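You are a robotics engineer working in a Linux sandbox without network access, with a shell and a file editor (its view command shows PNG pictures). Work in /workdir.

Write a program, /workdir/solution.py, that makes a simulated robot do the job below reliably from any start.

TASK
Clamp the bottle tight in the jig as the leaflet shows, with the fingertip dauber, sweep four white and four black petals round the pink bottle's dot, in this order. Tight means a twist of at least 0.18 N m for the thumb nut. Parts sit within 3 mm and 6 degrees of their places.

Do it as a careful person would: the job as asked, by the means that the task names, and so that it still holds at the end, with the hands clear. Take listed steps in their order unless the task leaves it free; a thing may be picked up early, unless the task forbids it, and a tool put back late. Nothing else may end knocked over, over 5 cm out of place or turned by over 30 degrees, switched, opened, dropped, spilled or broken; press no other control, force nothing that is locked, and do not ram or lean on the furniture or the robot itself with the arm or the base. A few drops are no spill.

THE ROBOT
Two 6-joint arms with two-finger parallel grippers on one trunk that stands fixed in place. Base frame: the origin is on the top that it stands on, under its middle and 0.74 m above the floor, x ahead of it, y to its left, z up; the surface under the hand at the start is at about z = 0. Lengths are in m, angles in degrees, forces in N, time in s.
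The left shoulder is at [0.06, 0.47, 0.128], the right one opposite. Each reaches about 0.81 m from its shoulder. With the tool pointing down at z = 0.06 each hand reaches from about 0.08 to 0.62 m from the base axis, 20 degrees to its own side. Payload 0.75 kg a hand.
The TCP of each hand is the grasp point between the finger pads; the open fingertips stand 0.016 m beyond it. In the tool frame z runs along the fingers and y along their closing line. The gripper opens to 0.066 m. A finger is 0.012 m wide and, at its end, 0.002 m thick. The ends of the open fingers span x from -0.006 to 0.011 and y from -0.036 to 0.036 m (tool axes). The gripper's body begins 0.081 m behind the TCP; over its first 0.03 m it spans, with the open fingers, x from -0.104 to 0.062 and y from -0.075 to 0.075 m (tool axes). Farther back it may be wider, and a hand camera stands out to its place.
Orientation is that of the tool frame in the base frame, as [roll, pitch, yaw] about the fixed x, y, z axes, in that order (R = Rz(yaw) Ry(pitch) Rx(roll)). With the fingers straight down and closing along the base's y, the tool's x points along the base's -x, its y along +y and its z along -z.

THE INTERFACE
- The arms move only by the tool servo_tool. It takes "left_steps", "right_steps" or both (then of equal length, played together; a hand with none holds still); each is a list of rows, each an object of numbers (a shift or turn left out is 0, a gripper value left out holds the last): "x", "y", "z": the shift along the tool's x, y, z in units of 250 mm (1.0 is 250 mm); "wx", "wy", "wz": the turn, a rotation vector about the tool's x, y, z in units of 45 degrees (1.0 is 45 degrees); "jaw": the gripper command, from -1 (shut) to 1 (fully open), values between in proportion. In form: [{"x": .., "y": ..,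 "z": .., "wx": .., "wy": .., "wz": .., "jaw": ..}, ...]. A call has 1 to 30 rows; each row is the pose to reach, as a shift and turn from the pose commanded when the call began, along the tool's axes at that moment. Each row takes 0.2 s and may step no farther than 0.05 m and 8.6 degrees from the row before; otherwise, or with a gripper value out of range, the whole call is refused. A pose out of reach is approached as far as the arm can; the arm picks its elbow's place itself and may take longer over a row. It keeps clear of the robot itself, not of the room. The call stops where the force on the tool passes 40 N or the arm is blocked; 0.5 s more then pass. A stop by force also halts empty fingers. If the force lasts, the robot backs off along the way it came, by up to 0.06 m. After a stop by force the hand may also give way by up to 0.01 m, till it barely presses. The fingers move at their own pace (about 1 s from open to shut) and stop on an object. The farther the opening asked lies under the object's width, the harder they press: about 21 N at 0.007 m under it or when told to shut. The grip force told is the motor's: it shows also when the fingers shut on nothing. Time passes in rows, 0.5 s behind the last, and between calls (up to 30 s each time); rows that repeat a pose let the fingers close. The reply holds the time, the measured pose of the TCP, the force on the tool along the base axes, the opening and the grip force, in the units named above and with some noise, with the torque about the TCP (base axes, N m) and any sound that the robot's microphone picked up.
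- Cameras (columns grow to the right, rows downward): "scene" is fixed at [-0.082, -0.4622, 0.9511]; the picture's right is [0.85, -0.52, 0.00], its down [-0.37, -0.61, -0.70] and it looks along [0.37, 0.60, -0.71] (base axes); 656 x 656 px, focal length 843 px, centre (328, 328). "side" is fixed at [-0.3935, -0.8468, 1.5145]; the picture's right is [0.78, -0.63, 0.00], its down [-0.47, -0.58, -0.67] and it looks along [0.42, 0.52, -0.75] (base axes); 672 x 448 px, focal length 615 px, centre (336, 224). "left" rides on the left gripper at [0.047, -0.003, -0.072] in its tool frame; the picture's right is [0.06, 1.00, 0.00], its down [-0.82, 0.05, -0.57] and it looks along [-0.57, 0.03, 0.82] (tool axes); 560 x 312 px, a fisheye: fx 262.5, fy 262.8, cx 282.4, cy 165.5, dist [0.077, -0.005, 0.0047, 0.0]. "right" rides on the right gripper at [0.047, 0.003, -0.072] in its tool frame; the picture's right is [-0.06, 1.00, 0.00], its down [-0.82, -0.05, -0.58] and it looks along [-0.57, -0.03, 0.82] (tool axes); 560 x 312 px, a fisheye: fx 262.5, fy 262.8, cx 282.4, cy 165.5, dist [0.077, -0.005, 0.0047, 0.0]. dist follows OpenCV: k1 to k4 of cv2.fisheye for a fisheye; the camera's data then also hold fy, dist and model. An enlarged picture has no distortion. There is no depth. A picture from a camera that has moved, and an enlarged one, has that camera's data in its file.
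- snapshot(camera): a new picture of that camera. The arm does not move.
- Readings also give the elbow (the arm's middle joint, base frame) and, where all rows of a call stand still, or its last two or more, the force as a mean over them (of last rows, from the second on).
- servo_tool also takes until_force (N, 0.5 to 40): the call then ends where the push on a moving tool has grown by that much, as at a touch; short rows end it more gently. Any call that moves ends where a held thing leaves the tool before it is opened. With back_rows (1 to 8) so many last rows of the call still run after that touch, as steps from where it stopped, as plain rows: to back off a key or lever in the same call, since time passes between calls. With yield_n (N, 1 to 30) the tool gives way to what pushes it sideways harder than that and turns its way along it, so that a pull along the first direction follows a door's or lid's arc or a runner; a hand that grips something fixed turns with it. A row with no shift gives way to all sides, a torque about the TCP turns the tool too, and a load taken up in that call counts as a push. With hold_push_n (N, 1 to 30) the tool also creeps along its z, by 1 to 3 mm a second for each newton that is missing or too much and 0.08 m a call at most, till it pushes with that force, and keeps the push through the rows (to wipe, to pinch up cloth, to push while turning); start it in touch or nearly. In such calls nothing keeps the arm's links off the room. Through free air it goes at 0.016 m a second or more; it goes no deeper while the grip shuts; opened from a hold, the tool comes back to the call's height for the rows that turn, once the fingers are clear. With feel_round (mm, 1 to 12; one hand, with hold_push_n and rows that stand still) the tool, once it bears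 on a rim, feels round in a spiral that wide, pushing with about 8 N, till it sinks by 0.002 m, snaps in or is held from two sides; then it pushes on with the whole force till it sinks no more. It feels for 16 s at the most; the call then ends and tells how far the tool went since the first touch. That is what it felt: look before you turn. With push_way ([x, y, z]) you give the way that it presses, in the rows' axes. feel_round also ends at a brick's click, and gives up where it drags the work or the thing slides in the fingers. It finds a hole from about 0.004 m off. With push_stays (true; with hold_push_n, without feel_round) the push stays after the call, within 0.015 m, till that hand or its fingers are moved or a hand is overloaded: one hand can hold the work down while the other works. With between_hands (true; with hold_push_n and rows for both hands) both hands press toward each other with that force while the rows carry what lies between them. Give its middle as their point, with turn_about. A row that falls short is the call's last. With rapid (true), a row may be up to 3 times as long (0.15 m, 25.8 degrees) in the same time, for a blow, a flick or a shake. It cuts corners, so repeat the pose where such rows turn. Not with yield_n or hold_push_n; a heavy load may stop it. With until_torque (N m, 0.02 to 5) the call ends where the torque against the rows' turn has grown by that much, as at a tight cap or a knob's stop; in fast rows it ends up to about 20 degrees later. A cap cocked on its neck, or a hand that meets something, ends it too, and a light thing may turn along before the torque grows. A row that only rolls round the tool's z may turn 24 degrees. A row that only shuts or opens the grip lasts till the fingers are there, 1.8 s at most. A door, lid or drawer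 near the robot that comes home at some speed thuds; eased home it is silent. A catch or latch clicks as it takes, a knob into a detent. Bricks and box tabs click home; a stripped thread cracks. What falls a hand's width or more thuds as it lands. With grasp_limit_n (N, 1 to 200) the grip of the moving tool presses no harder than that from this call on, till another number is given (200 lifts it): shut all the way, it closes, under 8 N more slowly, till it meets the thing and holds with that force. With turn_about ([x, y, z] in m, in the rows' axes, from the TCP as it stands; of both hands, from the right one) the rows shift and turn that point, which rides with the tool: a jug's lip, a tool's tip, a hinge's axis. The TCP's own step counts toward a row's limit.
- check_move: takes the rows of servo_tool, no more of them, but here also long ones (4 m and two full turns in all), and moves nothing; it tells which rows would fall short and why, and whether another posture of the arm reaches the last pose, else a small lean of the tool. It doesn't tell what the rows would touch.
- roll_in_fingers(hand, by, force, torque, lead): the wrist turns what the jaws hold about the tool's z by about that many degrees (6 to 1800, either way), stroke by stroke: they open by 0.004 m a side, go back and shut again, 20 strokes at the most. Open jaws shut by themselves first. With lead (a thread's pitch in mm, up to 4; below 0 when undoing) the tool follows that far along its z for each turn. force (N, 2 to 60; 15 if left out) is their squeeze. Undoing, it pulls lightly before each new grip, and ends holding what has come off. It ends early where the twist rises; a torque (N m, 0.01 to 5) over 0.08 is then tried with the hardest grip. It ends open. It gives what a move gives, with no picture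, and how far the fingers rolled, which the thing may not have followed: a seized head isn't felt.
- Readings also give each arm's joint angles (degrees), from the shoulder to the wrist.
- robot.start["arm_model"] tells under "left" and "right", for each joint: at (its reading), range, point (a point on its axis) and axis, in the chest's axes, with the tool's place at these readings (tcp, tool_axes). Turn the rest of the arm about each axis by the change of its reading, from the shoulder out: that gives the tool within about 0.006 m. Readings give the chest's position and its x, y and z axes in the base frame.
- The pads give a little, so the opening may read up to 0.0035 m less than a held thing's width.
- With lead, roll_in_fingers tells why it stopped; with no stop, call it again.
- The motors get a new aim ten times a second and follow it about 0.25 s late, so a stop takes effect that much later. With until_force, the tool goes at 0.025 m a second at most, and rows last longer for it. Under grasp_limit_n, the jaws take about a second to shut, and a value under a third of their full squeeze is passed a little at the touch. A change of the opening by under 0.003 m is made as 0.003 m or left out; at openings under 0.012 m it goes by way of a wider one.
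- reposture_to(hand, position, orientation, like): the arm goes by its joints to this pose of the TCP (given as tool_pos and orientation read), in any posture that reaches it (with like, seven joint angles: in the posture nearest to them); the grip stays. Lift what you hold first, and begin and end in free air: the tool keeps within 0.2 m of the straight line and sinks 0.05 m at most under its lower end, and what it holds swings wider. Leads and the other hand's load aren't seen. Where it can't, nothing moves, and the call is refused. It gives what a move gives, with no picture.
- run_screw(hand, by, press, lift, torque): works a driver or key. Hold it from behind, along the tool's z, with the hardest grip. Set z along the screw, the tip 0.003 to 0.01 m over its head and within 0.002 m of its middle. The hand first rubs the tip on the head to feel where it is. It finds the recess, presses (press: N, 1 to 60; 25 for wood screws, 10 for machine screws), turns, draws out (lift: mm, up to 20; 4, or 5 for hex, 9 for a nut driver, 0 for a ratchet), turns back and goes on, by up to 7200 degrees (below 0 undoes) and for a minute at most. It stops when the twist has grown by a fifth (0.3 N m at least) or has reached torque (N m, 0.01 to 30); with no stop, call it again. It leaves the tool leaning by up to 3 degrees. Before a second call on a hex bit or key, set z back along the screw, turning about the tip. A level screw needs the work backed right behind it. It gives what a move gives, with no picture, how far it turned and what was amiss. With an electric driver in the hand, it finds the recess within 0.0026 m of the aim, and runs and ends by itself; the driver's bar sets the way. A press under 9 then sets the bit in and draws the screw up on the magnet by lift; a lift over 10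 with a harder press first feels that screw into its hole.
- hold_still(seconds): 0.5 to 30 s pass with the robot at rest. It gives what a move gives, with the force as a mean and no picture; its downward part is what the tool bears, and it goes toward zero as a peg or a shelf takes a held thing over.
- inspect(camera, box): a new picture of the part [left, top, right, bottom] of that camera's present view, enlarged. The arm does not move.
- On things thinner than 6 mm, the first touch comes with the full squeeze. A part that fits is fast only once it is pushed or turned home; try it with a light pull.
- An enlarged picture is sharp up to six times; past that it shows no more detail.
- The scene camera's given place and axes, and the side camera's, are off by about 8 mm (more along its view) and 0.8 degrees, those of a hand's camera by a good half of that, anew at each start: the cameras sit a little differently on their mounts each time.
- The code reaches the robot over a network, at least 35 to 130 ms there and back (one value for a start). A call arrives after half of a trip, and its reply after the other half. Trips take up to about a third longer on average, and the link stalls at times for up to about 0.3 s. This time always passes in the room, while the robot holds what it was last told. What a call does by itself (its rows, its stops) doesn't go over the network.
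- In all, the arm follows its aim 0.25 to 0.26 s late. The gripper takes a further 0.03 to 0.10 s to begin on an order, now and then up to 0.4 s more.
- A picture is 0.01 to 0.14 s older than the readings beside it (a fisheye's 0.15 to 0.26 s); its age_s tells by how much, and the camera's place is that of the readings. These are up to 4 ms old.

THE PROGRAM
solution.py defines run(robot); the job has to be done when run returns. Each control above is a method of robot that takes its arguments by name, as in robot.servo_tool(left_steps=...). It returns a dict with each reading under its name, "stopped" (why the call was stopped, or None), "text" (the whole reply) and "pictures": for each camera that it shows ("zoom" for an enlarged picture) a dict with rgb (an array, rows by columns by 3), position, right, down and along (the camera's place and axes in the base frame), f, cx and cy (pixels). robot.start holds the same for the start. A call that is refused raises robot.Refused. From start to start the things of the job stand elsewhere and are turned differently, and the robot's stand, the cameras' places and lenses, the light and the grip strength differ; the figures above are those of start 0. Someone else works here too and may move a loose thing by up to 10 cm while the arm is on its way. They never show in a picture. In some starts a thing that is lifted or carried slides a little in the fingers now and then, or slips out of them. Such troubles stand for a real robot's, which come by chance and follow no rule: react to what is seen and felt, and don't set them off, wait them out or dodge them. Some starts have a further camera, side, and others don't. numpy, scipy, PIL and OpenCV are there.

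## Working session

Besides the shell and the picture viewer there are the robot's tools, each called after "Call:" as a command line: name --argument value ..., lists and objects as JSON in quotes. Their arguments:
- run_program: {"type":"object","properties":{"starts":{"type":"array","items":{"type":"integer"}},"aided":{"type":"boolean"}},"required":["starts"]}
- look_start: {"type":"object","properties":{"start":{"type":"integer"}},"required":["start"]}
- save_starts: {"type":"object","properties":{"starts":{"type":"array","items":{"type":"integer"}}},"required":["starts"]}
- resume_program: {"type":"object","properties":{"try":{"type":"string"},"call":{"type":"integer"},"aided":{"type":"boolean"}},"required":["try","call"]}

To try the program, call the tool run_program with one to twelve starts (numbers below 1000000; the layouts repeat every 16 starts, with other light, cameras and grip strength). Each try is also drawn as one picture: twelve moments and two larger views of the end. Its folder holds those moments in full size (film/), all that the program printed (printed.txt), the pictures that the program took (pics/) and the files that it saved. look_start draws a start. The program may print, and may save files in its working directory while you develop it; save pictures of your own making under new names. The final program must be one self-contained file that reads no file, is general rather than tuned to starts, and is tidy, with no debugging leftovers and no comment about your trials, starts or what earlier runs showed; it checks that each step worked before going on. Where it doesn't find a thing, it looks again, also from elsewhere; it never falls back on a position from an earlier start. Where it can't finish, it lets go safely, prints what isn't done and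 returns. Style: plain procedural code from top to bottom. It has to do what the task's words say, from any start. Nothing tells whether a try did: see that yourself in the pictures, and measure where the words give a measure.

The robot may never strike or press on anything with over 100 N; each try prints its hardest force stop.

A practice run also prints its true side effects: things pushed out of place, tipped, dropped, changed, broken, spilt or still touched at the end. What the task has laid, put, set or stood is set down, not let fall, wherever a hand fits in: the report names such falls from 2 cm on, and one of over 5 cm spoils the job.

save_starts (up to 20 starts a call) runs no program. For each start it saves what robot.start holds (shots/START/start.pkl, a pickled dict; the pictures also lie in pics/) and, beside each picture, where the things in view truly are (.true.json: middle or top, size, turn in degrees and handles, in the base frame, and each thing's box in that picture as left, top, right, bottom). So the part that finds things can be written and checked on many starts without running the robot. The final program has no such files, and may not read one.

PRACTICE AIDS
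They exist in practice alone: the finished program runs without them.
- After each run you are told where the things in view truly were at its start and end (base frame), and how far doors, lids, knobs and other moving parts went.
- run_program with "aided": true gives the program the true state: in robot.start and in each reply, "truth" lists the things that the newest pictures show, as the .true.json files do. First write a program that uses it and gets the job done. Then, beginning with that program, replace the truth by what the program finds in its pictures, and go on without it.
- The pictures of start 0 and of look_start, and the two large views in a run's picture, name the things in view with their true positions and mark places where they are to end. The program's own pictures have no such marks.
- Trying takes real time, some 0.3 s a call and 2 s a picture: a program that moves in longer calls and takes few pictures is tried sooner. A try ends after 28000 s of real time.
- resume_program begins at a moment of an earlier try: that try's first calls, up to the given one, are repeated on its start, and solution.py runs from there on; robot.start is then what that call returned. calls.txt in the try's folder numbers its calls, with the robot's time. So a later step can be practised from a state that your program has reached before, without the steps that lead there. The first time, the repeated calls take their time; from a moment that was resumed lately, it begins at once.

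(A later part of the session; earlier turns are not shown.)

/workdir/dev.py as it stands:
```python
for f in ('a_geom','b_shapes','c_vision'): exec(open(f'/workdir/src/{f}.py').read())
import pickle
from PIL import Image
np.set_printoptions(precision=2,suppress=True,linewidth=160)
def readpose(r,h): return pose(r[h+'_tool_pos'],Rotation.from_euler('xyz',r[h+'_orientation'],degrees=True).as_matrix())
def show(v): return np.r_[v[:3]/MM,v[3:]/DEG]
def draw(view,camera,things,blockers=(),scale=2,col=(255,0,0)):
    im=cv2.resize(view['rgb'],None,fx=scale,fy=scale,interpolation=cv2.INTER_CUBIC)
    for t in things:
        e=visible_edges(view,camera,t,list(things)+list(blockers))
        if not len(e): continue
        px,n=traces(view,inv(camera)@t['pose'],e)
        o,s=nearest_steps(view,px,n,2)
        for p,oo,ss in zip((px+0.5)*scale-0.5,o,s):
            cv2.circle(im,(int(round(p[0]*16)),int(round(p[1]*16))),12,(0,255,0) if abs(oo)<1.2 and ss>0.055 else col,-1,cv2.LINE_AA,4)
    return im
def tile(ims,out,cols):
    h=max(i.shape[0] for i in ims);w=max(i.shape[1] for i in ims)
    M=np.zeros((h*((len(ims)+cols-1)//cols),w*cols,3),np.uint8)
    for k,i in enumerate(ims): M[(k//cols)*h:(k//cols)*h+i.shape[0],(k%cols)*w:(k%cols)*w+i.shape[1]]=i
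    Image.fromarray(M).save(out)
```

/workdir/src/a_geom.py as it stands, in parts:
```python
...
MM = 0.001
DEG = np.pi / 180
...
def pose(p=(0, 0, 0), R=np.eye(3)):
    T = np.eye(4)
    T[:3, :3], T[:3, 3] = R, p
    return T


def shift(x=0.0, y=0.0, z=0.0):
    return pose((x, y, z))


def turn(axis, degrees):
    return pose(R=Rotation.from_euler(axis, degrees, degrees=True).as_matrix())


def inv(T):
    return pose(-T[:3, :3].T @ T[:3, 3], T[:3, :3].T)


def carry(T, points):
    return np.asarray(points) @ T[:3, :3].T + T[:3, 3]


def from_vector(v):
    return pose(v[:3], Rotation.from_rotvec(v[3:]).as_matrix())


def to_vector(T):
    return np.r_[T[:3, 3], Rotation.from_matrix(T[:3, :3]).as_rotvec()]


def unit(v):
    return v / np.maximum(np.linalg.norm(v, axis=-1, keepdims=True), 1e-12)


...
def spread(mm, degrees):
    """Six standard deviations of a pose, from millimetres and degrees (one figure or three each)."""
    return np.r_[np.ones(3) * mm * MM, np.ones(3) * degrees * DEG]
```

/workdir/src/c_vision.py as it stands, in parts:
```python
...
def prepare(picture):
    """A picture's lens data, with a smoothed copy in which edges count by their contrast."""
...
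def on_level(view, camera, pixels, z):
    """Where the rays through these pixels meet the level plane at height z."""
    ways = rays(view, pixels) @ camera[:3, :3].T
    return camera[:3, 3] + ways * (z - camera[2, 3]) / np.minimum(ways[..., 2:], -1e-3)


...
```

View /tmp/a.png

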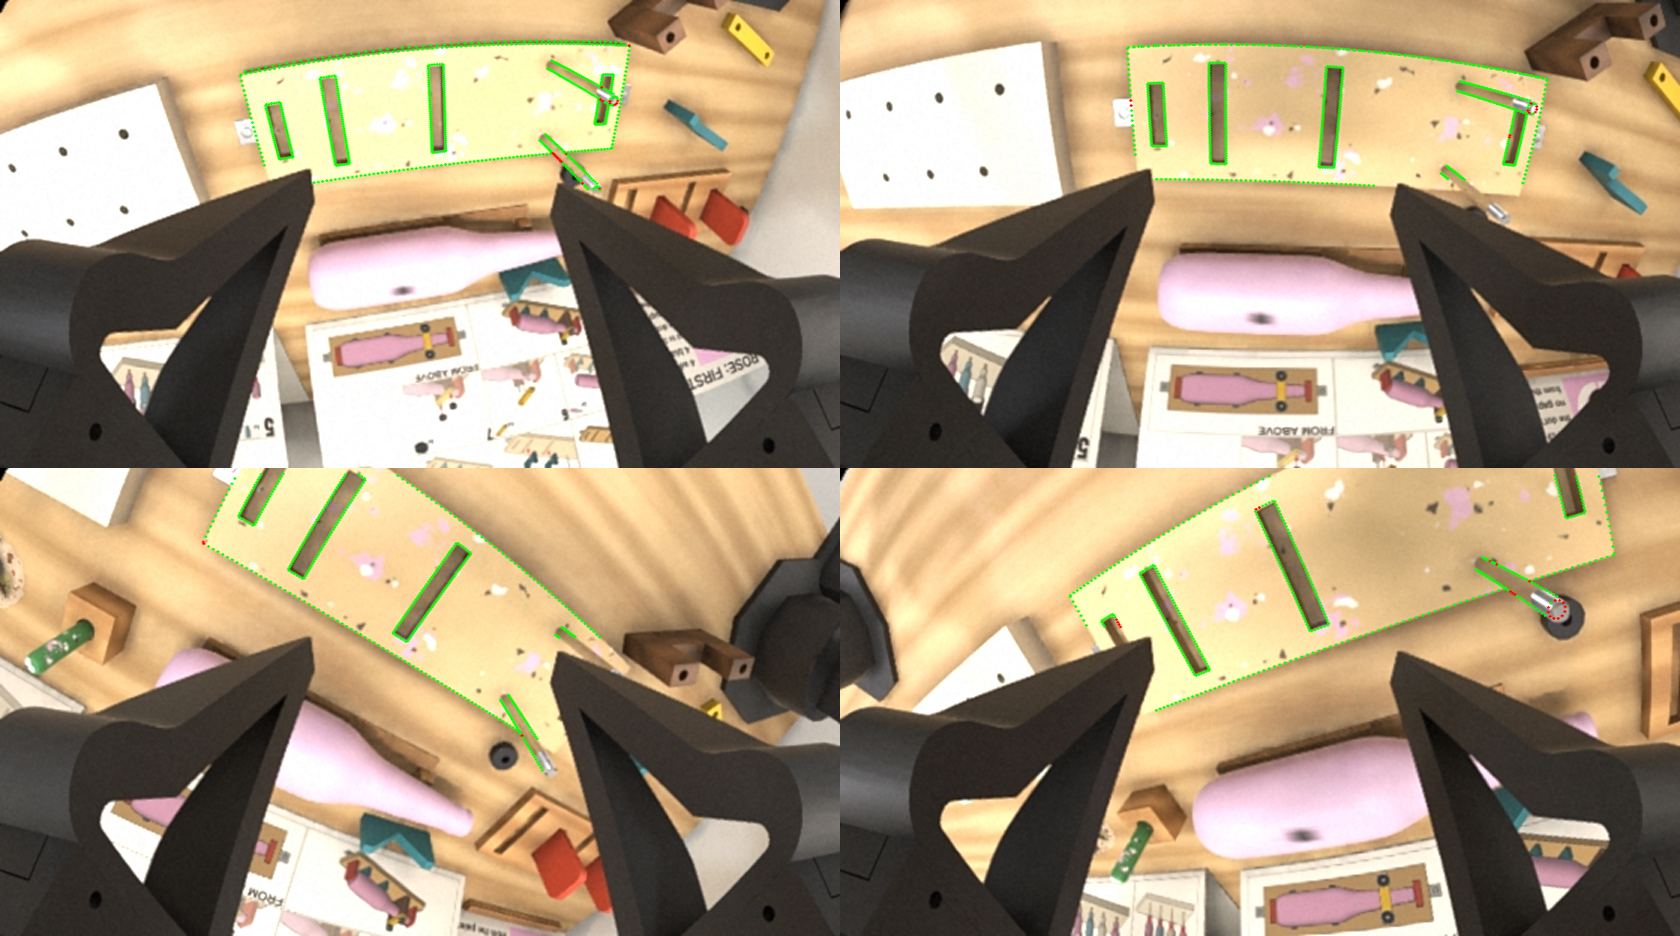

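```bash
cd /workdir; cat > /tmp/t2.py <<'E'
exec(open('/workdir/dev.py').read())
from scipy.optimize import least_squares
out=pickle.load(open('/tmp/jigfits.pkl','rb'))
IDX=[0,1,3,4,5,6]
def fk(m,q):
    T=shift(0,0,0.128); ax=[];pt=[]
    for k in IDX:
        a=unit(np.array(m['axis'][k]));p=np.array(m['point'][k])
        ax.append(T[:3,:3]@a);pt.append(carry(T,p))
        T=T@pose(p)@pose(R=Rotation.from_rotvec(a*(q[k]-m['at'][k])*DEG).as_matrix())@pose(-p)
    return T@pose(m['tcp'],Rotation.from_matrix(np.array(m['tool_axes']).T).as_matrix()),np.array(ax),np.array(pt)
for run in (0,3,5):
  st=pickle.load(open(f'/workdir/runs/004_start{run}/log.pkl','rb'))['start']
  for h in ('left','right'):
    O=[o for o in out if o['run']==run and o['l']['cam']==h and o['match']>0.9]
    data=[];prev=None
    for o in O:
        r=o['l']['r'];q=np.array(r[h+'_joint angles']);T=readpose(r,h);Tf,ax,pt=fk(st['arm_model'][h],q)
        told=prepare(o['l']['pic'])['told']
        # gravity torque approx
        coms=[(pt[1]+pt[2])/2,(pt[2]+pt[4])/2,pt[4],carry(T,[-0.015,0,-0.11])];ms=[0.8,0.7,0.2,0.75];first=[1,2,3,5]
        tau=np.array([sum(m*np.cross(c-pt[j],[0,0,-9.81])@ax[j] for c,m,f in zip(coms,ms,first) if j<=f) for j in range(6)])
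        dq=np.zeros(6) if prev is None else np.tanh((q[IDX]-prev)/2); prev=q[IDX]
        data.append((T,ax,pt,told,o['cam'],tau,dq,q[IDX]))
    if run==0: print('fk err',show(to_vector(inv(T)@Tf)),'tau',tau)
    def res(x,mode,raw=False):
        R=[]
        for T,ax,pt,told,cam,tau,dq,q in data:
            d=x[:6]*DEG
            if mode>=1: d=d+x[15:21]*tau*DEG
            if mode>=2: d=d+x[21:27]*dq*DEG
            E=np.eye(4)
            for j in range(6): E=E@pose(pt[j])@pose(R=Rotation.from_rotvec(ax[j]*d[j]).as_matrix())@pose(-pt[j])
            M=from_vector(x[6:12]*spread(1,1))
            P=E@T@M@inv(T)@told
            J=shift(0.28,0.11,0)@shift(x[12]*MM,x[13]*MM,0)@turn('z',x[14])@shift(-0.28,-0.11,0)
            c=J@cam
            # compare at jig point
            D=c@inv(P); pj=np.array([0.28,0.11,0.014])
            look=on_level(dict(f=1,cx=0,cy=0),c,[[0,-0.35]],0.014)[0]
            R.append(np.r_[(carry(D,look)-look)/MM,to_vector(D)[3:]/DEG])
        R=np.array(R)
        if raw: return R
        return np.r_[(R*[1,1,1,3,3,3]).ravel(),x[:6]/5,x[6:9]/4,x[9:12]/PR,x[12:15]/[0.1,5,0.01],x[15:21]/3,x[21:]/1]
    for PR in (0.5,5):
      for mode in (0,1,2):
        s=least_squares(res,np.zeros(27),args=(mode,),loss='soft_l1')
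        R=res(s.x,mode,True)
        print(run,h,PR,mode,'rms',np.sqrt((R**2).mean(0)),'off',s.x[:6],'mnt',s.x[6:12],'jig',s.x[12:15],*(('flex',s.x[15:21]) if mode else ()),*(('bl',s.x[21:]) if mode>1 else ()))
E
python3 /tmp/t2.py
```

```text
fk err [-0.13 -0.12 -0.03 -0.01  0.04  0.  ] tau [ 0.    5.75  3.84  0.08  0.12 -0.03]
0 left 0.5 0 rms [0.41 0.45 0.7  0.32 0.31 0.13] off [-1.03 -0.01 -0.05  3.01 -1.56 -1.21] mnt [ 3.04 -2.32 -4.67  0.29 -0.36  0.02] jig [-0.01 -3.87  0.  ]
0 left 0.5 1 rms [0.29 0.34 0.56 0.27 0.31 0.13] off [-0.98  0.61 -0.52  3.03 -1.25 -1.13] mnt [ 2.81 -2.21 -3.29  0.32 -0.34  0.01] jig [ 0.  -4.9 -0. ] flex [ 0.   -0.07 -0.01  0.37  0.62  0.34]
0 left 0.5 2 rms [0.28 0.33 0.52 0.27 0.31 0.12] off [-0.99  0.68 -0.47  3.03 -1.24 -1.14] mnt [ 2.85 -2.2  -3.21  0.32 -0.34  0.01] jig [ 0.   -4.83  0.  ] flex [ 0.   -0.08 -0.02  0.34  0.59  0.36] bl [ 0.01  0.03 -0.01  0.   -0.02  0.  ]
0 left 5 0 rms [0.41 0.45 0.7  0.31 0.31 0.13] off [-1.03 -0.01 -0.05  3.01 -1.56 -0.31] mnt [ 3.09 -2.25 -4.67  0.3  -0.36  0.93] jig [-0.01 -3.86  0.  ]
0 left 5 1 rms [0.29 0.34 0.56 0.27 0.31 0.13] off [-0.98  0.61 -0.51  3.03 -1.24 -0.41] mnt [ 2.86 -2.16 -3.3   0.33 -0.35  0.74] jig [ 0.   -4.89  0.  ] flex [ 0.   -0.07 -0.01  0.37  0.62  0.34]
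0 left 5 2 rms [0.28 0.34 0.52 0.27 0.31 0.12] off [-0.99  0.69 -0.46  3.03 -1.24 -0.42] mnt [ 2.89 -2.15 -3.22  0.33 -0.34  0.73] jig [ 0.   -4.82  0.  ] flex [-0.   -0.08 -0.03  0.34  0.6   0.36] bl [ 0.01  0.03 -0.01  0.   -0.02  0.  ]
fk err [-0.33 -0.1   0.16  0.03 -0.04  0.01] tau [ 0.    9.02  3.56  0.18 -0.04 -0.01]
0 right 0.5 0 rms [2.71 4.95 5.38 1.24 0.58 0.19] off [ 0.6   2.39 -2.43 -4.94  1.91 -2.94] mnt [ 0.45 -2.37 -3.59  0.12 -0.12 -0.04] jig [ 0.   -4.27  0.  ]
0 right 0.5 1 rms [2.59 4.85 5.23 1.17 0.54 0.15] off [ 0.59  0.43 -2.99 -5.07  1.73 -2.94] mnt [ 0.67 -2.51 -3.58  0.12  0.02 -0.03] jig [-0.   -6.13  0.  ] flex [-0.    0.19  0.37  0.19 -2.33 -1.03]
0 right 0.5 2 rms [2.12 4.23 5.21 1.07 0.5  0.13] off [ 0.58 -1.24 -5.65 -5.07  1.39 -2.94] mnt [ 0.33 -3.08 -4.26  0.14  0.06 -0.04] jig [-0.   -8.03 -0.  ] flex [-0.    0.35  1.34 -0.59 -5.19 -1.08] bl [ 0.01 -0.08 -0.24 -0.08  0.17 -0.03]
0 right 5 0 rms [2.72 4.95 5.37 1.24 0.57 0.19] off [ 0.59  2.39 -2.43 -4.92  1.9  -0.94] mnt [ 0.4  -2.34 -3.57  0.13 -0.14 -2.04] jig [ 0.   -4.25  0.  ]
0 right 5 1 rms [2.59 4.85 5.23 1.17 0.54 0.15] off [ 0.59  0.44 -3.   -5.07  1.72 -0.98] mnt [ 0.59 -2.48 -3.56  0.14  0.02 -2.  ] jig [-0.   -6.06  0.  ] flex [ 0.    0.19  0.37  0.19 -2.34 -1.02]
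0 right 5 2 rms [2.12 4.23 5.21 1.07 0.49 0.13] off [ 0.58 -1.23 -5.66 -5.07  1.38 -0.96] mnt [ 0.25 -3.02 -4.29  0.16  0.06 -2.01] jig [-0.   -7.92 -0.  ] flex [-0.    0.35  1.34 -0.62 -5.22 -1.08] bl [ 0.01 -0.08 -0.24 -0.08  0.18 -0.02]
3 left 0.5 0 rms [0.94 1.   1.14 0.31 0.32 0.17] off [-1.89  0.65 -0.21  1.91  0.81 -5.15] mnt [ 2.86  1.53  3.55 -0.43 -0.04  0.04] jig [-0.05 -0.76  0.  ]
3 left 0.5 1 rms [0.59 0.9  0.86 0.28 0.26 0.19] off [-1.59  1.97 -3.34  1.92  1.09 -4.85] mnt [ 2.83  1.8   3.88 -0.37  0.03  0.04] jig [-0.02 -4.34  0.  ] flex [ 0.   -0.11  0.58 -1.16  0.24  0.24]
3 left 0.5 2 rms [0.57 0.93 0.83 0.27 0.26 0.19] off [-1.61  2.   -3.28  1.92  1.1  -4.87] mnt [ 2.81  1.8   3.91 -0.36  0.01  0.04] jig [-0.02 -4.16  0.  ] flex [ 0.   -0.12  0.57 -0.96  0.27  0.09] bl [ 0.02  0.01 -0.02  0.05  0.   -0.01]
3 left 5 0 rms [0.94 0.99 1.14 0.32 0.32 0.17] off [-1.89  0.64 -0.2   1.91  0.81 -2.51] mnt [ 2.78  1.62  3.58 -0.44 -0.05  2.68] jig [-0.05 -0.75  0.  ]
3 left 5 1 rms [0.59 0.89 0.86 0.28 0.26 0.19] off [-1.6   1.96 -3.34  1.92  1.08 -2.44] mnt [ 2.75  1.88  3.91 -0.37  0.03  2.45] jig [-0.02 -4.33  0.  ] flex [-0.   -0.11  0.58 -1.16  0.24  0.23]
3 left 5 2 rms [0.57 0.92 0.83 0.27 0.26 0.19] off [-1.61  1.98 -3.27  1.93  1.1  -2.34] mnt [ 2.73  1.89  3.94 -0.36  0.    2.57] jig [-0.02 -4.14  0.  ] flex [ 0.   -0.11  0.57 -0.96  0.28  0.08] bl [ 0.02  0.01 -0.02  0.05  0.   -0.01]
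3 right 0.5 0 rms [0.56 0.63 0.87 0.24 0.37 0.11] off [ 0.7   1.07 -0.32 -3.12 -1.18  1.5 ] mnt [-0.82  0.56 -6.15  0.12 -0.14  0.01] jig [ 0.   -4.48  0.  ]
3 right 0.5 1 rms [0.47 0.58 0.78 0.23 0.35 0.11] off [ 0.77  0.72 -0.3  -3.16 -1.35  1.55] mnt [-0.91  0.34 -7.37  0.11 -0.08  0.02] jig [-0.   -4.17  0.  ] flex [ 0.    0.06  0.02 -0.73  0.03 -0.22]
3 right 0.5 2 rms [0.51 0.52 0.74 0.22 0.34 0.11] off [ 0.78  0.72  0.02 -3.17 -1.33  1.55] mnt [-0.93  0.28 -7.31  0.09 -0.06  0.02] jig [-0.   -4.19  0.  ] flex [ 0.    0.06 -0.07 -0.99  0.18 -0.04] bl [-0.   -0.05 -0.05 -0.06 -0.06 -0.03]
3 right 5 0 rms [0.56 0.64 0.87 0.24 0.37 0.11] off [ 0.7   1.06 -0.31 -3.11 -1.19  0.97] mnt [-0.79  0.6  -6.12  0.13 -0.14  0.54] jig [ 0.   -4.46  0.  ]
3 right 5 1 rms [0.47 0.58 0.78 0.24 0.35 0.11] off [ 0.76  0.72 -0.31 -3.15 -1.36  0.74] mnt [-0.9   0.37 -7.33  0.12 -0.09  0.82] jig [-0.   -4.13  0.  ] flex [ 0.    0.06  0.02 -0.74  0.04 -0.23]
3 right 5 2 rms [0.51 0.52 0.74 0.23 0.34 0.11] off [ 0.78  0.72  0.01 -3.17 -1.34  0.77] mnt [-0.92  0.3  -7.28  0.1  -0.06  0.8 ] jig [-0.   -4.16  0.  ] flex [ 0.    0.06 -0.07 -0.99  0.18 -0.05] bl [-0.   -0.05 -0.05 -0.06 -0.06 -0.03]
5 left 0.5 0 rms [1.02 0.5  1.16 0.39 0.36 0.11] off [-1.98  0.57 -0.35  1.72  1.55 -1.61] mnt [ 0.84  0.59  5.89 -0.44 -0.03  0.01] jig [-0.06  2.41  0.  ]
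5 left 0.5 1 rms [0.52 0.63 0.67 0.35 0.26 0.13] off [-1.6   2.57 -3.78  1.74  1.83 -1.23] mnt [ 0.86  0.97  5.72 -0.32  0.07  0.  ] jig [-0.03 -2.3   0.  ] flex [ 0.   -0.18  0.6  -1.26 -0.24  0.31]
5 left 0.5 2 rms [0.5  0.64 0.65 0.34 0.25 0.13] off [-1.62  2.64 -3.74  1.75  1.85 -1.25] mnt [ 0.84  0.97  5.81 -0.31  0.04  0.01] jig [-0.03 -2.14  0.  ] flex [-0.   -0.19  0.59 -1.06 -0.3   0.16] bl [ 0.02  0.01 -0.05  0.05 -0.04  0.01]
5 left 5 0 rms [1.02 0.49 1.16 0.4  0.36 0.11] off [-1.98  0.57 -0.34  1.73  1.55 -1.13] mnt [ 0.84  0.56  5.89 -0.45 -0.04  0.48] jig [-0.06  2.41  0.  ]
5 left 5 1 rms [0.52 0.62 0.67 0.35 0.26 0.13] off [-1.6   2.56 -3.79  1.74  1.83 -1.03] mnt [ 0.85  0.95  5.74 -0.33  0.07  0.21] jig [-0.03 -2.29  0.  ] flex [ 0.   -0.18  0.6  -1.25 -0.24  0.3 ]
5 left 5 2 rms [0.5  0.63 0.65 0.34 0.25 0.13] off [-1.62  2.63 -3.74  1.75  1.85 -1.  ] mnt [ 0.83  0.95  5.83 -0.32  0.04  0.26] jig [-0.03 -2.12  0.  ] flex [-0.   -0.19  0.59 -1.05 -0.3   0.15] bl [ 0.02  0.01 -0.05  0.05 -0.04  0.01]
5 right 0.5 0 rms [0.42 0.47 1.34 0.24 0.35 0.11] off [-0.22  1.21 -0.62 -1.7   0.73 -1.15] mnt [-2.36 -2.16 -4.09  0.48 -0.52 -0.01] jig [-0.   -4.79 -0.  ]
5 right 0.5 1 rms [0.37 0.43 1.35 0.25 0.35 0.1 ] off [-0.18  1.24 -0.47 -1.7   0.59 -1.11] mnt [-2.34 -2.23 -5.12  0.48 -0.48 -0.01] jig [-0.   -4.23 -0.  ] flex [-0.    0.01 -0.03 -0.53 -0.02 -0.43]
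5 right 0.5 2 rms [0.45 0.43 1.25 0.25 0.34 0.1 ] off [-0.17  1.17 -0.45 -1.72  0.59 -1.11] mnt [-2.35 -2.24 -5.06  0.47 -0.46 -0.01] jig [-0.   -4.31 -0.  ] flex [-0.    0.02 -0.03 -0.65 -0.13 -0.2 ] bl [-0.01 -0.04 -0.08 -0.05 -0.06 -0.04]
5 right 5 0 rms [0.4  0.47 1.34 0.25 0.35 0.11] off [-0.24  1.19 -0.6  -1.67  0.71 -0.66] mnt [-2.29 -2.   -4.    0.52 -0.54 -0.51] jig [-0.  -4.7 -0. ]
5 right 5 1 rms [0.35 0.43 1.35 0.25 0.35 0.1 ] off [-0.19  1.23 -0.5  -1.67  0.58 -0.57] mnt [-2.28 -2.07 -4.98  0.52 -0.51 -0.56] jig [-0.   -4.13 -0.  ] flex [-0.    0.01 -0.02 -0.51  0.01 -0.49]
5 right 5 2 rms [0.44 0.43 1.25 0.26 0.34 0.1 ] off [-0.18  1.18 -0.49 -1.69  0.59 -0.51] mnt [-2.29 -2.09 -4.94  0.5  -0.49 -0.62] jig [-0.  -4.2 -0. ] flex [ 0.    0.01 -0.02 -0.64 -0.1  -0.26] bl [-0.01 -0.04 -0.07 -0.05 -0.05 -0.04]
```

```bash
cd /workdir; cat > /tmp/x.py <<'E'
import pickle
np.set_printoptions(precision=2,suppress=True,linewidth=160)
IDX=[0,1,3,4,5,6]
def fk(m,q):
    T=shift(0,0,0.128); ax=[];pt=[]
    for k,qq in zip(IDX,q):
        a=unit(np.array(m['axis'][k]));p=np.array(m['point'][k])
        ax.append(T[:3,:3]@a);pt.append(carry(T,p))
        T=T@pose(p)@pose(R=Rotation.from_rotvec(a*(qq-m['at'][k])*DEG).as_matrix())@pose(-p)
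    T=T@pose(m['tcp'],Rotation.from_matrix(np.array(m['tool_axes']).T).as_matrix())
    ax=np.array(ax);pt=np.array(pt)
    J=np.r_[T[:3,:3].T@np.cross(ax,T[:3,3]-pt).T,T[:3,:3].T@ax.T]*DEG
    return T,J
def readpose(r,h): return pose(r[h+'_tool_pos'],Rotation.from_euler('xyz',r[h+'_orientation'],degrees=True).as_matrix())
def row(v): return dict(zip(['x','y','z','wx','wy','wz'],map(float,np.r_[v[:3]/0.25,v[3:]/DEG/45])))
def show(v): return np.r_[v[:3]/MM,v[3:]/DEG]
def run(robot):
    h='left'; m=robot.start['arm_model'][h]; S={'r':robot.start}
    def call(vs,**kw):
        S['r']=robot.servo_tool(left_steps=[row(v) for v in vs],**kw); return S['r']
    def go(T):
        v=to_vector(inv(readpose(S['r'],h))@T); n=int(max(1,np.ceil(np.linalg.norm(v[:3])/0.03),np.ceil(np.linalg.norm(v[3:])/DEG/7)))
        call([v*min(1,k/n) for k in range(1,n+3)])
    T0=pose([0.28,0.05,0.06],np.diag([-1.,1,-1]))
    go(shift(0,0,0.15)@T0);go(T0);go(T0)
    q0=np.array(S['r']['left_joint angles'])[IDX]; _,J=fk(m,q0); Ji=np.linalg.inv(J); Tr=readpose(S['r'],h)
    print(q0); print(J/np.r_[[MM]*3,[DEG]*3][:,None])
    def qnow(): return Ji@to_vector(inv(Tr)@readpose(S['r'],h))
    def tq():
        r=S['r'];R=readpose(r,h)[:3,:3]
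        return J.T@np.r_[R.T@np.array(r.get('left_mean force',r['left_force'])),R.T@np.array(r['left_moment'])]/DEG
    L=[]
    for j in range(6):
        c=0
        for d in [0.1]*14+[-0.1]*28+[0.1]*14:
            dq=np.zeros(6);dq[j]=d;c+=d
            call([J@dq]); L.append((j,c,qnow(),tq()))
    pickle.dump(L,open('ramp.pkl','wb'))
    for j in range(6):
        print(j,np.array([l[2][j] for l in L if l[0]==j])); print('  tq',np.array([l[3][j] for l in L if l[0]==j]))
    print('creep')
    for k in range(3):
        S['r']=robot.hold_still(seconds=5);print(qnow(),tq())
E
cat src/a_geom.py /tmp/x.py > solution.py
```

```text
(no output)
```

Call:
run_program --starts '[0,1]'

```text
start 0: the program ran to its end; ended at 285 s after 342 calls; force stops 0; side effects: none; picture: runs/005_start0/film.png
truly, at the start (base frame, m): bottle saddle middle [0.499, 0.213, 0.023], turned 6.0 degrees; end stop middle [0.43, 0.485, 0.043], turned -90.0 degrees; bottle saddle middle [0.304, 0.399, 0.023], turned 152.0 degrees; end stop middle [0.43, 0.385, 0.043], turned -90.0 degrees; neck rest middle [0.177, 0.31, 0.037], turned -140.0 degrees; clamp bar middle [0.203, 0.471, 0.007], turned 158.0 degrees; pink bottle middle [0.43, 0.1, 0.04], turned 0.0 degrees; thumb nut middle [0.361, 0.246, 0.009], turned -58.0 degrees; thumb nut middle [0.463, 0.581, 0.009], turned -14.0 degrees; fingertip dauber middle [0.432, -0.125, 0.05], turned -90.0 degrees; drying rack middle [0.28, -0.285, 0.014], turned -90.0 degrees; resin palette middle [0.445, -0.273, 0.008], turned 82.0 degrees; drying rack leaflet middle [0.624, -0.335, 0.133], turned -90.0 degrees
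truly, at the end (base frame, m): bottle saddle middle [0.499, 0.213, 0.023], turned 6.0 degrees; end stop middle [0.43, 0.485, 0.043], turned -90.0 degrees; bottle saddle middle [0.304, 0.399, 0.023], turned 152.0 degrees; end stop middle [0.43, 0.385, 0.043], turned -90.0 degrees; neck rest middle [0.177, 0.31, 0.037], turned -140.0 degrees; clamp bar middle [0.203, 0.471, 0.007], turned 158.0 degrees; pink bottle middle [0.43, 0.1, 0.04], turned 0.0 degrees; thumb nut middle [0.361, 0.246, 0.009], turned -58.0 degrees; thumb nut middle [0.463, 0.581, 0.009], turned -14.0 degrees; fingertip dauber middle [0.432, -0.125, 0.05], turned -90.0 degrees; drying rack middle [0.28, -0.285, 0.014], turned -90.0 degrees; jig leaflet middle [0.629, 0.128, 0.133], turned -89.0 degrees; resin palette middle [0.445, -0.273, 0.008], turned 82.0 degrees; drying rack leaflet middle [0.624, -0.335, 0.133], turned -90.0 degrees
 2.4   1.31  2.37  2.74
  2.85  2.61 -1.62  1.29  2.58  2.27  2.67  2.45  2.55  2.21  2.03  2.48  1.25  0.69  2.68  2.6   2.41  2.34 -0.2  -1.43 -0.38 -1.26 -1.91 -1.74 -2.09  1.82
  1.65 -1.28 -0.88 -1.72]
3 [ 0.19  0.23  0.19  0.61  0.71  0.71  0.71  0.71  1.14  1.14  1.14  1.14  1.14  1.14  1.14  1.14  1.14  1.14  1.14  1.14  1.14  1.14  1.14  0.66  0.66  0.66
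  0.47  0.47  0.47  0.47  0.08  0.08  0.08  0.08 -0.2  -0.16 -0.16 -0.44 -0.44 -0.44 -1.16 -1.16 -1.12 -1.12 -0.97 -0.97 -0.97 -0.97 -0.73 -0.49 -0.49 -0.25
 -0.25 -0.25 -0.01 -0.01]
  tq [-0.03 -0.08 -0.07 -0.04 -0.09 -0.25  0.14 -0.05 -0.2   0.06 -0.1  -0.04 -0.19 -0.25 -0.29  0.06 -0.05  0.04  0.08  0.07  0.14  0.19  0.05  0.01 -0.02 -0.15
 -0.05  0.2  -0.05  0.05  0.04  0.22 -0.04  0.13 -0.06  0.07  0.02  0.09  0.01 -0.19 -0.04  0.24  0.23 -0.09  0.02 -0.07 -0.01  0.06 -0.04 -0.11 -0.21 -0.12
 -0.08 -0.21 -0.1  -0.02]
4 [ 0.19  0.18  0.52  0.54  0.55  0.56  0.56  1.01  1.01  1.01  1.12  1.11  1.62  1.63  1.64  1.66  1.67  1.25  1.25  1.25  1.14  1.18  0.86  0.74  0.74  0.76
  0.77  0.33  0.3   0.3   0.33 -0.02 -0.01  0.    0.   -0.45 -0.43 -0.42 -0.4  -0.83 -0.83 -0.83 -0.83 -0.83 -0.82 -0.82 -0.83 -0.86 -0.67 -0.69 -0.57 -0.6
 -0.63  0.02 -0.02 -0.  ]
  tq [-0.7  -0.35  0.73  0.52  0.53  0.13  0.07  0.17  0.48  0.47 -1.06 -1.01  0.48  0.4  -0.19  0.63  0.35 -0.16 -0.22  0.1   1.    1.01 -0.51 -0.2   0.51  0.31
  0.41 -0.5  -0.85  0.59  0.41 -0.19 -0.07  0.34  0.59 -0.44  0.59  0.93  1.03 -0.37 -0.36  0.59 -0.24 -0.19  0.44 -0.27 -0.8  -0.56  0.   -0.98 -0.89 -0.96
 -0.84  0.67  0.53 -0.51]
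5 [ 0.17  0.17  0.47  0.47  0.47  0.47  0.9   0.9   0.89  0.89  1.19  1.28  1.29  1.68  1.69  1.69  1.39  1.31  1.37  1.38  1.38  1.17  1.18  1.18  0.97  0.97
  0.78  0.78  0.48  0.47  0.27  0.28  0.28  0.18  0.1   0.11 -0.09 -0.09 -0.29 -0.3  -0.5  -0.6  -0.79 -0.79 -0.79 -0.79 -0.79 -0.79 -0.4  -0.4  -0.4  -0.4
 -0.1   0.    0.07  0.08]
  tq [ 0.05  0.02 -0.   -0.02  0.03 -0.01 -0.01 -0.01 -0.    0.01 -0.02 -0.01 -0.02 -0.03  0.01 -0.01  0.06  0.02  0.02  0.02  0.02  0.02  0.05  0.04  0.06  0.06
  0.02  0.04  0.05  0.02  0.03  0.03 -0.    0.06  0.05  0.02  0.03  0.04  0.01  0.06  0.05  0.03  0.05  0.01  0.02  0.04  0.01 -0.   -0.01 -0.01  0.02 -0.01
  0.02  0.01  0.05 -0.03]
creep
[ 0.31  0.9  -0.77  0.17  0.63  0.05] [-0.01  0.11  0.63  0.04  0.39 -0.01]
[ 0.32  0.92 -0.8   0.17  0.65  0.05] [-0.03  0.04  0.45  0.03  0.31  0.01]
[ 0.32  0.93 -0.79  0.17  0.63  0.05] [-0.03 -0.06  0.24 -0.01  0.18 -0.01]

start 1: the program ran to its end; ended at 299 s after 342 calls; force stops 0; side effects: none; picture: runs/005_start1/film.png
truly, at the start (base frame, m): bottle saddle middle [0.369, 0.304, 0.023], turned 68.0 degrees; end stop middle [0.43, 0.485, 0.043], turned -90.0 degrees; bottle saddle middle [0.31, 0.461, 0.023], turned -38.0 degrees; end stop middle [0.43, 0.385, 0.043], turned -90.0 degrees; neck rest middle [0.462, 0.56, 0.037], turned -70.0 degrees; clamp bar middle [0.126, 0.354, 0.007], turned 116.0 degrees; pink bottle middle [0.43, 0.1, 0.04], turned 0.0 degrees; thumb nut middle [0.347, 0.161, 0.009], turned 160.0 degrees; thumb nut middle [0.326, 0.555, 0.009], turned -57.0 degrees; fingertip dauber middle [0.432, -0.125, 0.05], turned -90.0 degrees; drying rack middle [0.28, -0.285, 0.014], turned -90.0 degrees; resin palette middle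 [0.461, -0.279, 0.008], turned 85.0 degrees; drying rack leaflet middle [0.624, -0.335, 0.133], turned -90.0 degrees
truly, at the end (base frame, m): bottle saddle middle [0.369, 0.304, 0.023], turned 68.0 degrees; end stop middle [0.43, 0.485, 0.043], turned -90.0 degrees; bottle saddle middle [0.31, 0.461, 0.023], turned -38.0 degrees; end stop middle [0.43, 0.385, 0.043], turned -90.0 degrees; neck rest middle [0.462, 0.56, 0.037], turned -70.0 degrees; clamp bar middle [0.126, 0.354, 0.007], turned 116.0 degrees; pink bottle middle [0.43, 0.1, 0.04], turned 0.0 degrees; thumb nut middle [0.347, 0.161, 0.009], turned 160.0 degrees; thumb nut middle [0.326, 0.555, 0.009], turned -57.0 degrees; fingertip dauber middle [0.432, -0.125, 0.05], turned -90.0 degrees; jig leaflet middle [0.61, 0.12, 0.133], turned -93.0 degrees; drying rack middle [0.28, -0.285, 0.014], turned -90.0 degrees; resin palette middle [0.461, -0.279, 0.008], turned 85.0 degrees; drying rack leaflet middle [0.624, -0.335, 0.133], turned -90.0 degrees
.72  0.1   1.53  1.49
  2.    2.54  1.11  1.25  2.26  2.84 -0.37  1.91  1.56  2.65 -0.6   0.24  1.91  0.26  2.26  2.01  0.87  0.25 -1.33 -1.53 -1.09 -2.12 -1.29 -1.9  -1.74 -0.27
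 -0.51 -1.63 -1.99 -2.04]
3 [ 0.38  0.43  0.43  0.57  0.57  0.57  0.57  1.04  1.04  1.04  1.04  1.04  1.43  1.43  1.43  1.43  1.43  1.43  1.19  1.19  1.09  1.14  0.66  0.66  0.71  0.71
  0.71  0.71  0.19  0.19  0.14  0.14 -0.15 -0.15 -0.15 -0.68 -0.58 -0.58 -0.58 -0.88 -0.87 -0.82 -0.82 -0.82 -0.87 -0.87 -0.87 -0.87 -0.39 -0.39 -0.39 -0.39
 -0.39  0.09  0.09  0.09]
  tq [-0.    0.01 -0.14  0.03  0.09  0.02 -0.13 -0.07 -0.09 -0.03 -0.15  0.15 -0.29 -0.1  -0.04  0.14 -0.11  0.11 -0.06  0.09 -0.01 -0.05  0.12 -0.    0.03  0.03
  0.11  0.06  0.07 -0.13 -0.06  0.03  0.05  0.19 -0.04  0.02 -0.02  0.04  0.07  0.04  0.29  0.29  0.28 -0.08 -0.02  0.08 -0.02 -0.12 -0.    0.05 -0.06 -0.14
 -0.02 -0.22 -0.09 -0.2 ]
4 [-0.47 -0.47 -0.47  0.07  0.08  0.11  0.11  0.11  0.1   0.68  0.68  0.69  0.69  0.91  0.92  0.94  0.97  0.68  0.66  0.6   0.6   0.32  0.32  0.34 -0.06 -0.05
 -0.03 -0.02 -0.1  -0.09 -0.1  -0.15 -0.56 -0.56 -0.78 -0.89 -0.86 -1.18 -1.18 -1.18 -1.48 -1.49 -1.49 -1.51 -1.49 -1.44 -1.45 -1.47 -1.01 -1.01 -1.01 -1.03
 -0.92 -0.18 -0.17 -0.16]
  tq [-0.2   0.43 -0.59  1.2   0.87  0.77 -0.43 -1.16 -1.05  0.87  0.59  0.02 -0.28  0.87  0.39  1.22  1.12 -0.23 -0.22  0.72  0.87 -0.39  0.77  0.74 -0.37  0.91
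  0.49  0.96  0.92  0.79  1.08  0.65  0.93  0.73  0.51  0.76  0.64 -0.72 -0.02  0.82 -0.65 -0.58 -0.38  0.12  0.2  -1.02 -0.77 -0.77  0.58  0.17 -0.27 -0.18
 -1.11  1.3   1.19  0.23]
5 [-0.17 -0.17  0.03  0.13  0.13  0.13  0.43  0.43  0.43  0.63  0.63  0.72  0.92  1.02  1.03  1.03  1.04  1.04  1.04  0.63  0.63  0.63  0.63  0.64  0.52  0.51
  0.42  0.02  0.01  0.02 -0.38 -0.34 -0.34 -0.34 -0.34 -0.73 -0.77 -0.77 -0.77 -1.32 -1.32 -1.32 -1.32 -1.32 -1.32 -1.32 -1.32 -0.79 -0.79 -0.79 -0.79 -0.73
 -0.42 -0.42 -0.43 -0.43]
  tq [ 0.    0.04 -0.02 -0.02 -0.04 -0.04 -0.05 -0.04 -0.02 -0.04 -0.04 -0.01 -0.06 -0.02  0.   -0.01 -0.02  0.    0.   -0.   -0.03 -0.   -0.01  0.02  0.    0.04
  0.06 -0.03  0.02  0.01 -0.    0.   -0.05 -0.03 -0.03  0.02  0.01  0.03  0.02 -0.03  0.    0.02  0.   -0.03 -0.03  0.   -0.02 -0.02 -0.01  0.02  0.01  0.02
 -0.   -0.03  0.   -0.  ]
creep
[ 0.03  0.39  0.37  0.37 -0.35 -0.5 ] [-0.01  0.27  0.35 -0.05  0.08 -0.02]
[ 0.03  0.38  0.36  0.37 -0.33 -0.5 ] [ 0.06  0.18  0.2  -0.04  0.02 -0.03]
[ 0.03  0.36  0.39  0.37 -0.34 -0.51] [ 0.01  0.    0.05 -0.   -0.04  0.01]
```

```bash
cd /workdir; ls runs src; cat > /tmp/p.py <<'E'
exec(open('/workdir/dev.py').read())
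ims=[]
for s in (0,1):
    L=pickle.load(open(f'/workdir/runs/005_start{s}/ramp.pkl','rb'))
    for j in range(6):
        im=np.full((260,280,3),255,np.uint8)
        c=np.array([l[1] for l in L if l[0]==j]);q=np.array([l[2][j] for l in L if l[0]==j]);t=np.array([l[3][j] for l in L if l[0]==j])
        x=np.arange(len(c))*5
        for y,col in ((c,(0,0,0)),(q,(255,0,0)),(t/3,(0,160,255))):
            cv2.polylines(im,[np.c_[x,130-y*70].astype(np.int32)],False,col,1)
        cv2.putText(im,f's{s} j{j}',(5,15),0,0.5,(0,0,0));ims.append(im)
tile(ims,'/tmp/a.png',6)
E
python3 /tmp/p.py; head -8 runs/005_start0/printed.txt
```

```text
runs:
001_start0
003_start0
004_start0
004_start3
004_start5
005_start0
005_start1

src:
a_geom.py
b_shapes.py
c_vision.py
[62.3 28.2 82.6 -0.2 69.3 62.3]
[[ 7.32  0.59  2.5   2.89  1.62  0.  ]
 [-3.86  1.06  4.72 -1.51  3.09  0.  ]
 [-0.03  8.28  4.9  -0.   -0.   -0.  ]
 [ 0.   -0.89 -0.89  0.43 -0.89 -0.  ]
 [-0.    0.47  0.47  0.83  0.46  0.  ]
 [ 1.    0.    0.   -0.35  0.   -1.  ]]
0 [ 0.11  0.26  0.42  0.45  0.71  0.75  0.96  0.96  1.13  1.2   1.31  1.31  1.47  1.49  1.49  1.5   1.5   1.5   1.5   1.46  1.3   1.29  1.09  0.99  0.8   0.74
```

View /tmp/a.png

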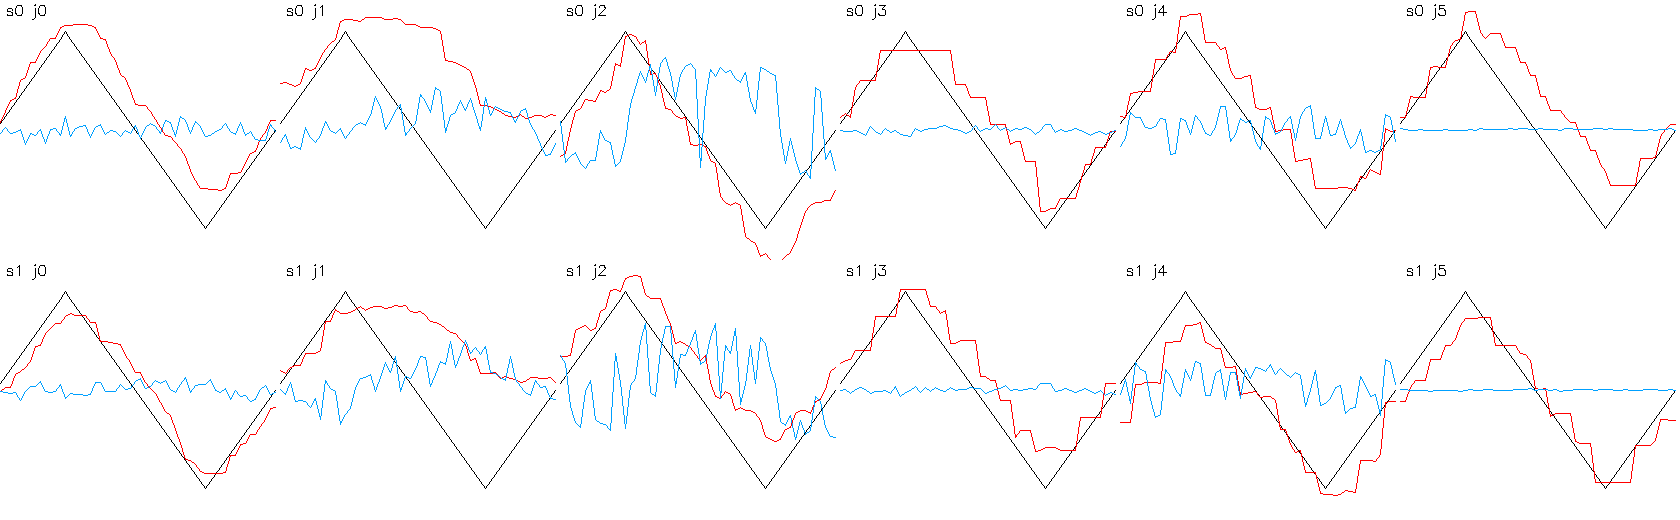

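```bash
cd /workdir; python3 - <<'E'
s=open('/tmp/x.py').read()
s=s[:s.index("    T0=pose")]+'''
    T0=pose([0.28,0.05,0.06],np.diag([-1.,1,-1]))
    go(shift(0,0,0.15)@T0);go(T0);go(T0)
    q0=np.array(S['r']['left_joint angles'])[IDX]; _,J=fk(m,q0); Ji=np.linalg.inv(J)
    rng=np.random.default_rng(0)
    def err(T): return to_vector(inv(readpose(S['r'],h))@T)
    band=np.array([0.25,0.7,0.4,0.35,0.35,0.3])
    def dith(v,amp,n,per):
        return [v+J@(band*amp*(1-k/n)*np.cos(np.pi*2*k/per+ (np.pi/4 if per==4 else 0))*(1.41 if per==4 else 1)) for k in range(n)]+[v]
    modes={'plain':lambda v:[v],'plain3':lambda v:[v]*3,'half':lambda v:[v*0.5],
      'd2_1':lambda v:dith(v,1,12,2),'d2_2':lambda v:dith(v,2,12,2),'d4_1':lambda v:dith(v,1,12,4),'d4_1.6':lambda v:dith(v,1.6,16,4),
      'pulse':lambda v:[v+J@(np.tanh(Ji@v/0.05)*band*0.8),v],
      'back':lambda v:[v-np.array([0,0,0.008,0,0,0]),v-np.array([0,0,0.008,0,0,0]),v-np.array([0,0,0.004,0,0,0]),v]}
    for name,f in modes.items():
        E=[]
        for k in range(7):
            T=shift(*rng.uniform(-0.01,0.01,3))@T0
            go(shift(0,0,0.02)@T);go(T)
            e=[show(err(T))]
            for i in range(6):
                call(f(err(T)));e.append(show(err(T)))
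            E.append(e)
        E=np.array(E)
        print(name,'lat rms',np.sqrt((E[:,:,:2]**2).sum(-1).mean(0)),'z',np.sqrt((E[:,2:,2]**2).mean()).round(2),'rot',np.sqrt((E[:,2:,3:]**2).mean((0,1))),'p(<0.5)',(np.hypot(E[:,2:,0],E[:,2:,1])<0.5).mean().round(2))
'''
open('/tmp/x2.py','w').write(s)
E
cat src/a_geom.py /tmp/x2.py > solution.py
```

```text
(no output)
```

Call:
run_program --starts '[0,1]'

```text
start 0: the program ran to its end; ended at 939 s after 507 calls; force stops 0; side effects: none; picture: runs/006_start0/film.png
truly, at the start (base frame, m): bottle saddle middle [0.499, 0.213, 0.023], turned 6.0 degrees; end stop middle [0.43, 0.485, 0.043], turned -90.0 degrees; bottle saddle middle [0.304, 0.399, 0.023], turned 152.0 degrees; end stop middle [0.43, 0.385, 0.043], turned -90.0 degrees; neck rest middle [0.177, 0.31, 0.037], turned -140.0 degrees; clamp bar middle [0.203, 0.471, 0.007], turned 158.0 degrees; pink bottle middle [0.43, 0.1, 0.04], turned 0.0 degrees; thumb nut middle [0.361, 0.246, 0.009], turned -58.0 degrees; thumb nut middle [0.463, 0.581, 0.009], turned -14.0 degrees; fingertip dauber middle [0.432, -0.125, 0.05], turned -90.0 degrees; drying rack middle [0.28, -0.285, 0.014], turned -90.0 degrees; resin palette middle [0.445, -0.273, 0.008], turned 82.0 degrees; drying rack leaflet middle [0.624, -0.335, 0.133], turned -90.0 degrees
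truly, at the end (base frame, m): bottle saddle middle [0.499, 0.213, 0.023], turned 6.0 degrees; end stop middle [0.43, 0.485, 0.043], turned -90.0 degrees; bottle saddle middle [0.304, 0.399, 0.023], turned 152.0 degrees; end stop middle [0.43, 0.385, 0.043], turned -90.0 degrees; neck rest middle [0.177, 0.31, 0.037], turned -140.0 degrees; clamp bar middle [0.203, 0.471, 0.007], turned 158.0 degrees; pink bottle middle [0.43, 0.1, 0.04], turned 0.0 degrees; thumb nut middle [0.361, 0.246, 0.009], turned -58.0 degrees; thumb nut middle [0.463, 0.581, 0.009], turned -14.0 degrees; fingertip dauber middle [0.432, -0.125, 0.05], turned -90.0 degrees; drying rack middle [0.28, -0.285, 0.014], turned -90.0 degrees; jig leaflet middle [0.629, 0.128, 0.133], turned -89.0 degrees; resin palette middle [0.445, -0.273, 0.008], turned 82.0 degrees; drying rack leaflet middle [0.624, -0.335, 0.133], turned -90.0 degrees
plain lat rms [2.68 1.56 1.43 1.36 1.7  1.26 1.01] z 1.98 rot [0.3  0.18 0.14] p(<0.5) 0.09
plain3 lat rms [3.37 1.39 1.16 1.23 1.16 0.99 1.06] z 1.96 rot [0.25 0.14 0.15] p(<0.5) 0.11
half lat rms [3.04 1.83 1.23 0.86 0.66 0.61 0.63] z 1.89 rot [0.23 0.16 0.12] p(<0.5) 0.4
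d2_1 lat rms [2.7  1.97 1.16 0.96 1.15 0.73 0.76] z 1.45 rot [0.22 0.14 0.14] p(<0.5) 0.29
d2_2 lat rms [2.51 1.97 1.32 1.13 1.08 1.27 1.19] z 1.83 rot [0.22 0.15 0.18] p(<0.5) 0.17
d4_1 lat rms [3.21 1.74 1.01 1.21 1.23 0.91 1.  ] z 1.3 rot [0.18 0.14 0.14] p(<0.5) 0.11
d4_1.6 lat rms [2.57 2.11 0.98 0.98 0.83 0.84 1.33] z 1.33 rot [0.19 0.17 0.14] p(<0.5) 0.26
pulse lat rms [2.75 1.43 1.33 1.21 1.08 0.99 0.97] z 1.92 rot [0.26 0.17 0.12] p(<0.5) 0.17
back lat rms [2.87 0.92 1.31 1.14 0.96 0.61 0.82] z 1.74 rot [0.22 0.16 0.13] p(<0.5) 0.23

start 1: the program ran to its end; ended at 962 s after 507 calls; force stops 0; side effects: none; picture: runs/006_start1/film.png
truly, at the start (base frame, m): bottle saddle middle [0.369, 0.304, 0.023], turned 68.0 degrees; end stop middle [0.43, 0.485, 0.043], turned -90.0 degrees; bottle saddle middle [0.31, 0.461, 0.023], turned -38.0 degrees; end stop middle [0.43, 0.385, 0.043], turned -90.0 degrees; neck rest middle [0.462, 0.56, 0.037], turned -70.0 degrees; clamp bar middle [0.126, 0.354, 0.007], turned 116.0 degrees; pink bottle middle [0.43, 0.1, 0.04], turned 0.0 degrees; thumb nut middle [0.347, 0.161, 0.009], turned 160.0 degrees; thumb nut middle [0.326, 0.555, 0.009], turned -57.0 degrees; fingertip dauber middle [0.432, -0.125, 0.05], turned -90.0 degrees; drying rack middle [0.28, -0.285, 0.014], turned -90.0 degrees; resin palette middle [0.461, -0.279, 0.008], turned 85.0 degrees; drying rack leaflet middle [0.624, -0.335, 0.133], turned -90.0 degrees
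truly, at the end (base frame, m): bottle saddle middle [0.369, 0.304, 0.023], turned 68.0 degrees; end stop middle [0.43, 0.485, 0.043], turned -90.0 degrees; bottle saddle middle [0.31, 0.461, 0.023], turned -38.0 degrees; end stop middle [0.43, 0.385, 0.043], turned -90.0 degrees; neck rest middle [0.462, 0.56, 0.037], turned -70.0 degrees; clamp bar middle [0.126, 0.354, 0.007], turned 116.0 degrees; pink bottle middle [0.43, 0.1, 0.04], turned 0.0 degrees; thumb nut middle [0.347, 0.161, 0.009], turned 160.0 degrees; thumb nut middle [0.326, 0.555, 0.009], turned -57.0 degrees; fingertip dauber middle [0.432, -0.125, 0.05], turned -90.0 degrees; jig leaflet middle [0.61, 0.12, 0.133], turned -93.0 degrees; drying rack middle [0.28, -0.285, 0.014], turned -90.0 degrees; resin palette middle [0.461, -0.279, 0.008], turned 85.0 degrees; drying rack leaflet middle [0.624, -0.335, 0.133], turned -90.0 degrees
plain lat rms [3.17 1.49 1.58 1.27 1.61 1.21 1.58] z 1.76 rot [0.26 0.22 0.12] p(<0.5) 0.11
plain3 lat rms [3.4  0.83 1.39 1.31 1.19 1.17 1.22] z 1.64 rot [0.25 0.21 0.15] p(<0.5) 0.14
half lat rms [3.21 2.41 1.63 0.9  0.85 1.41 1.08] z 2.25 rot [0.29 0.17 0.1 ] p(<0.5) 0.31
d2_1 lat rms [3.04 1.55 1.21 0.85 0.89 0.83 0.91] z 1.75 rot [0.25 0.15 0.2 ] p(<0.5) 0.14
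d2_2 lat rms [2.91 2.53 1.09 1.03 1.3  1.27 1.38] z 1.61 rot [0.25 0.12 0.16] p(<0.5) 0.23
d4_1 lat rms [3.41 1.53 1.38 1.41 1.12 0.97 0.95] z 1.37 rot [0.26 0.17 0.16] p(<0.5) 0.2
d4_1.6 lat rms [3.03 2.57 1.35 1.25 1.21 0.85 0.87] z 1.2 rot [0.18 0.15 0.14] p(<0.5) 0.23
pulse lat rms [3.35 1.03 1.57 1.57 1.   1.05 0.98] z 1.33 rot [0.25 0.16 0.2 ] p(<0.5) 0.11
back lat rms [3.19 1.14 1.32 0.9  0.93 1.22 1.16] z 1.96 rot [0.29 0.19 0.15] p(<0.5) 0.14
```

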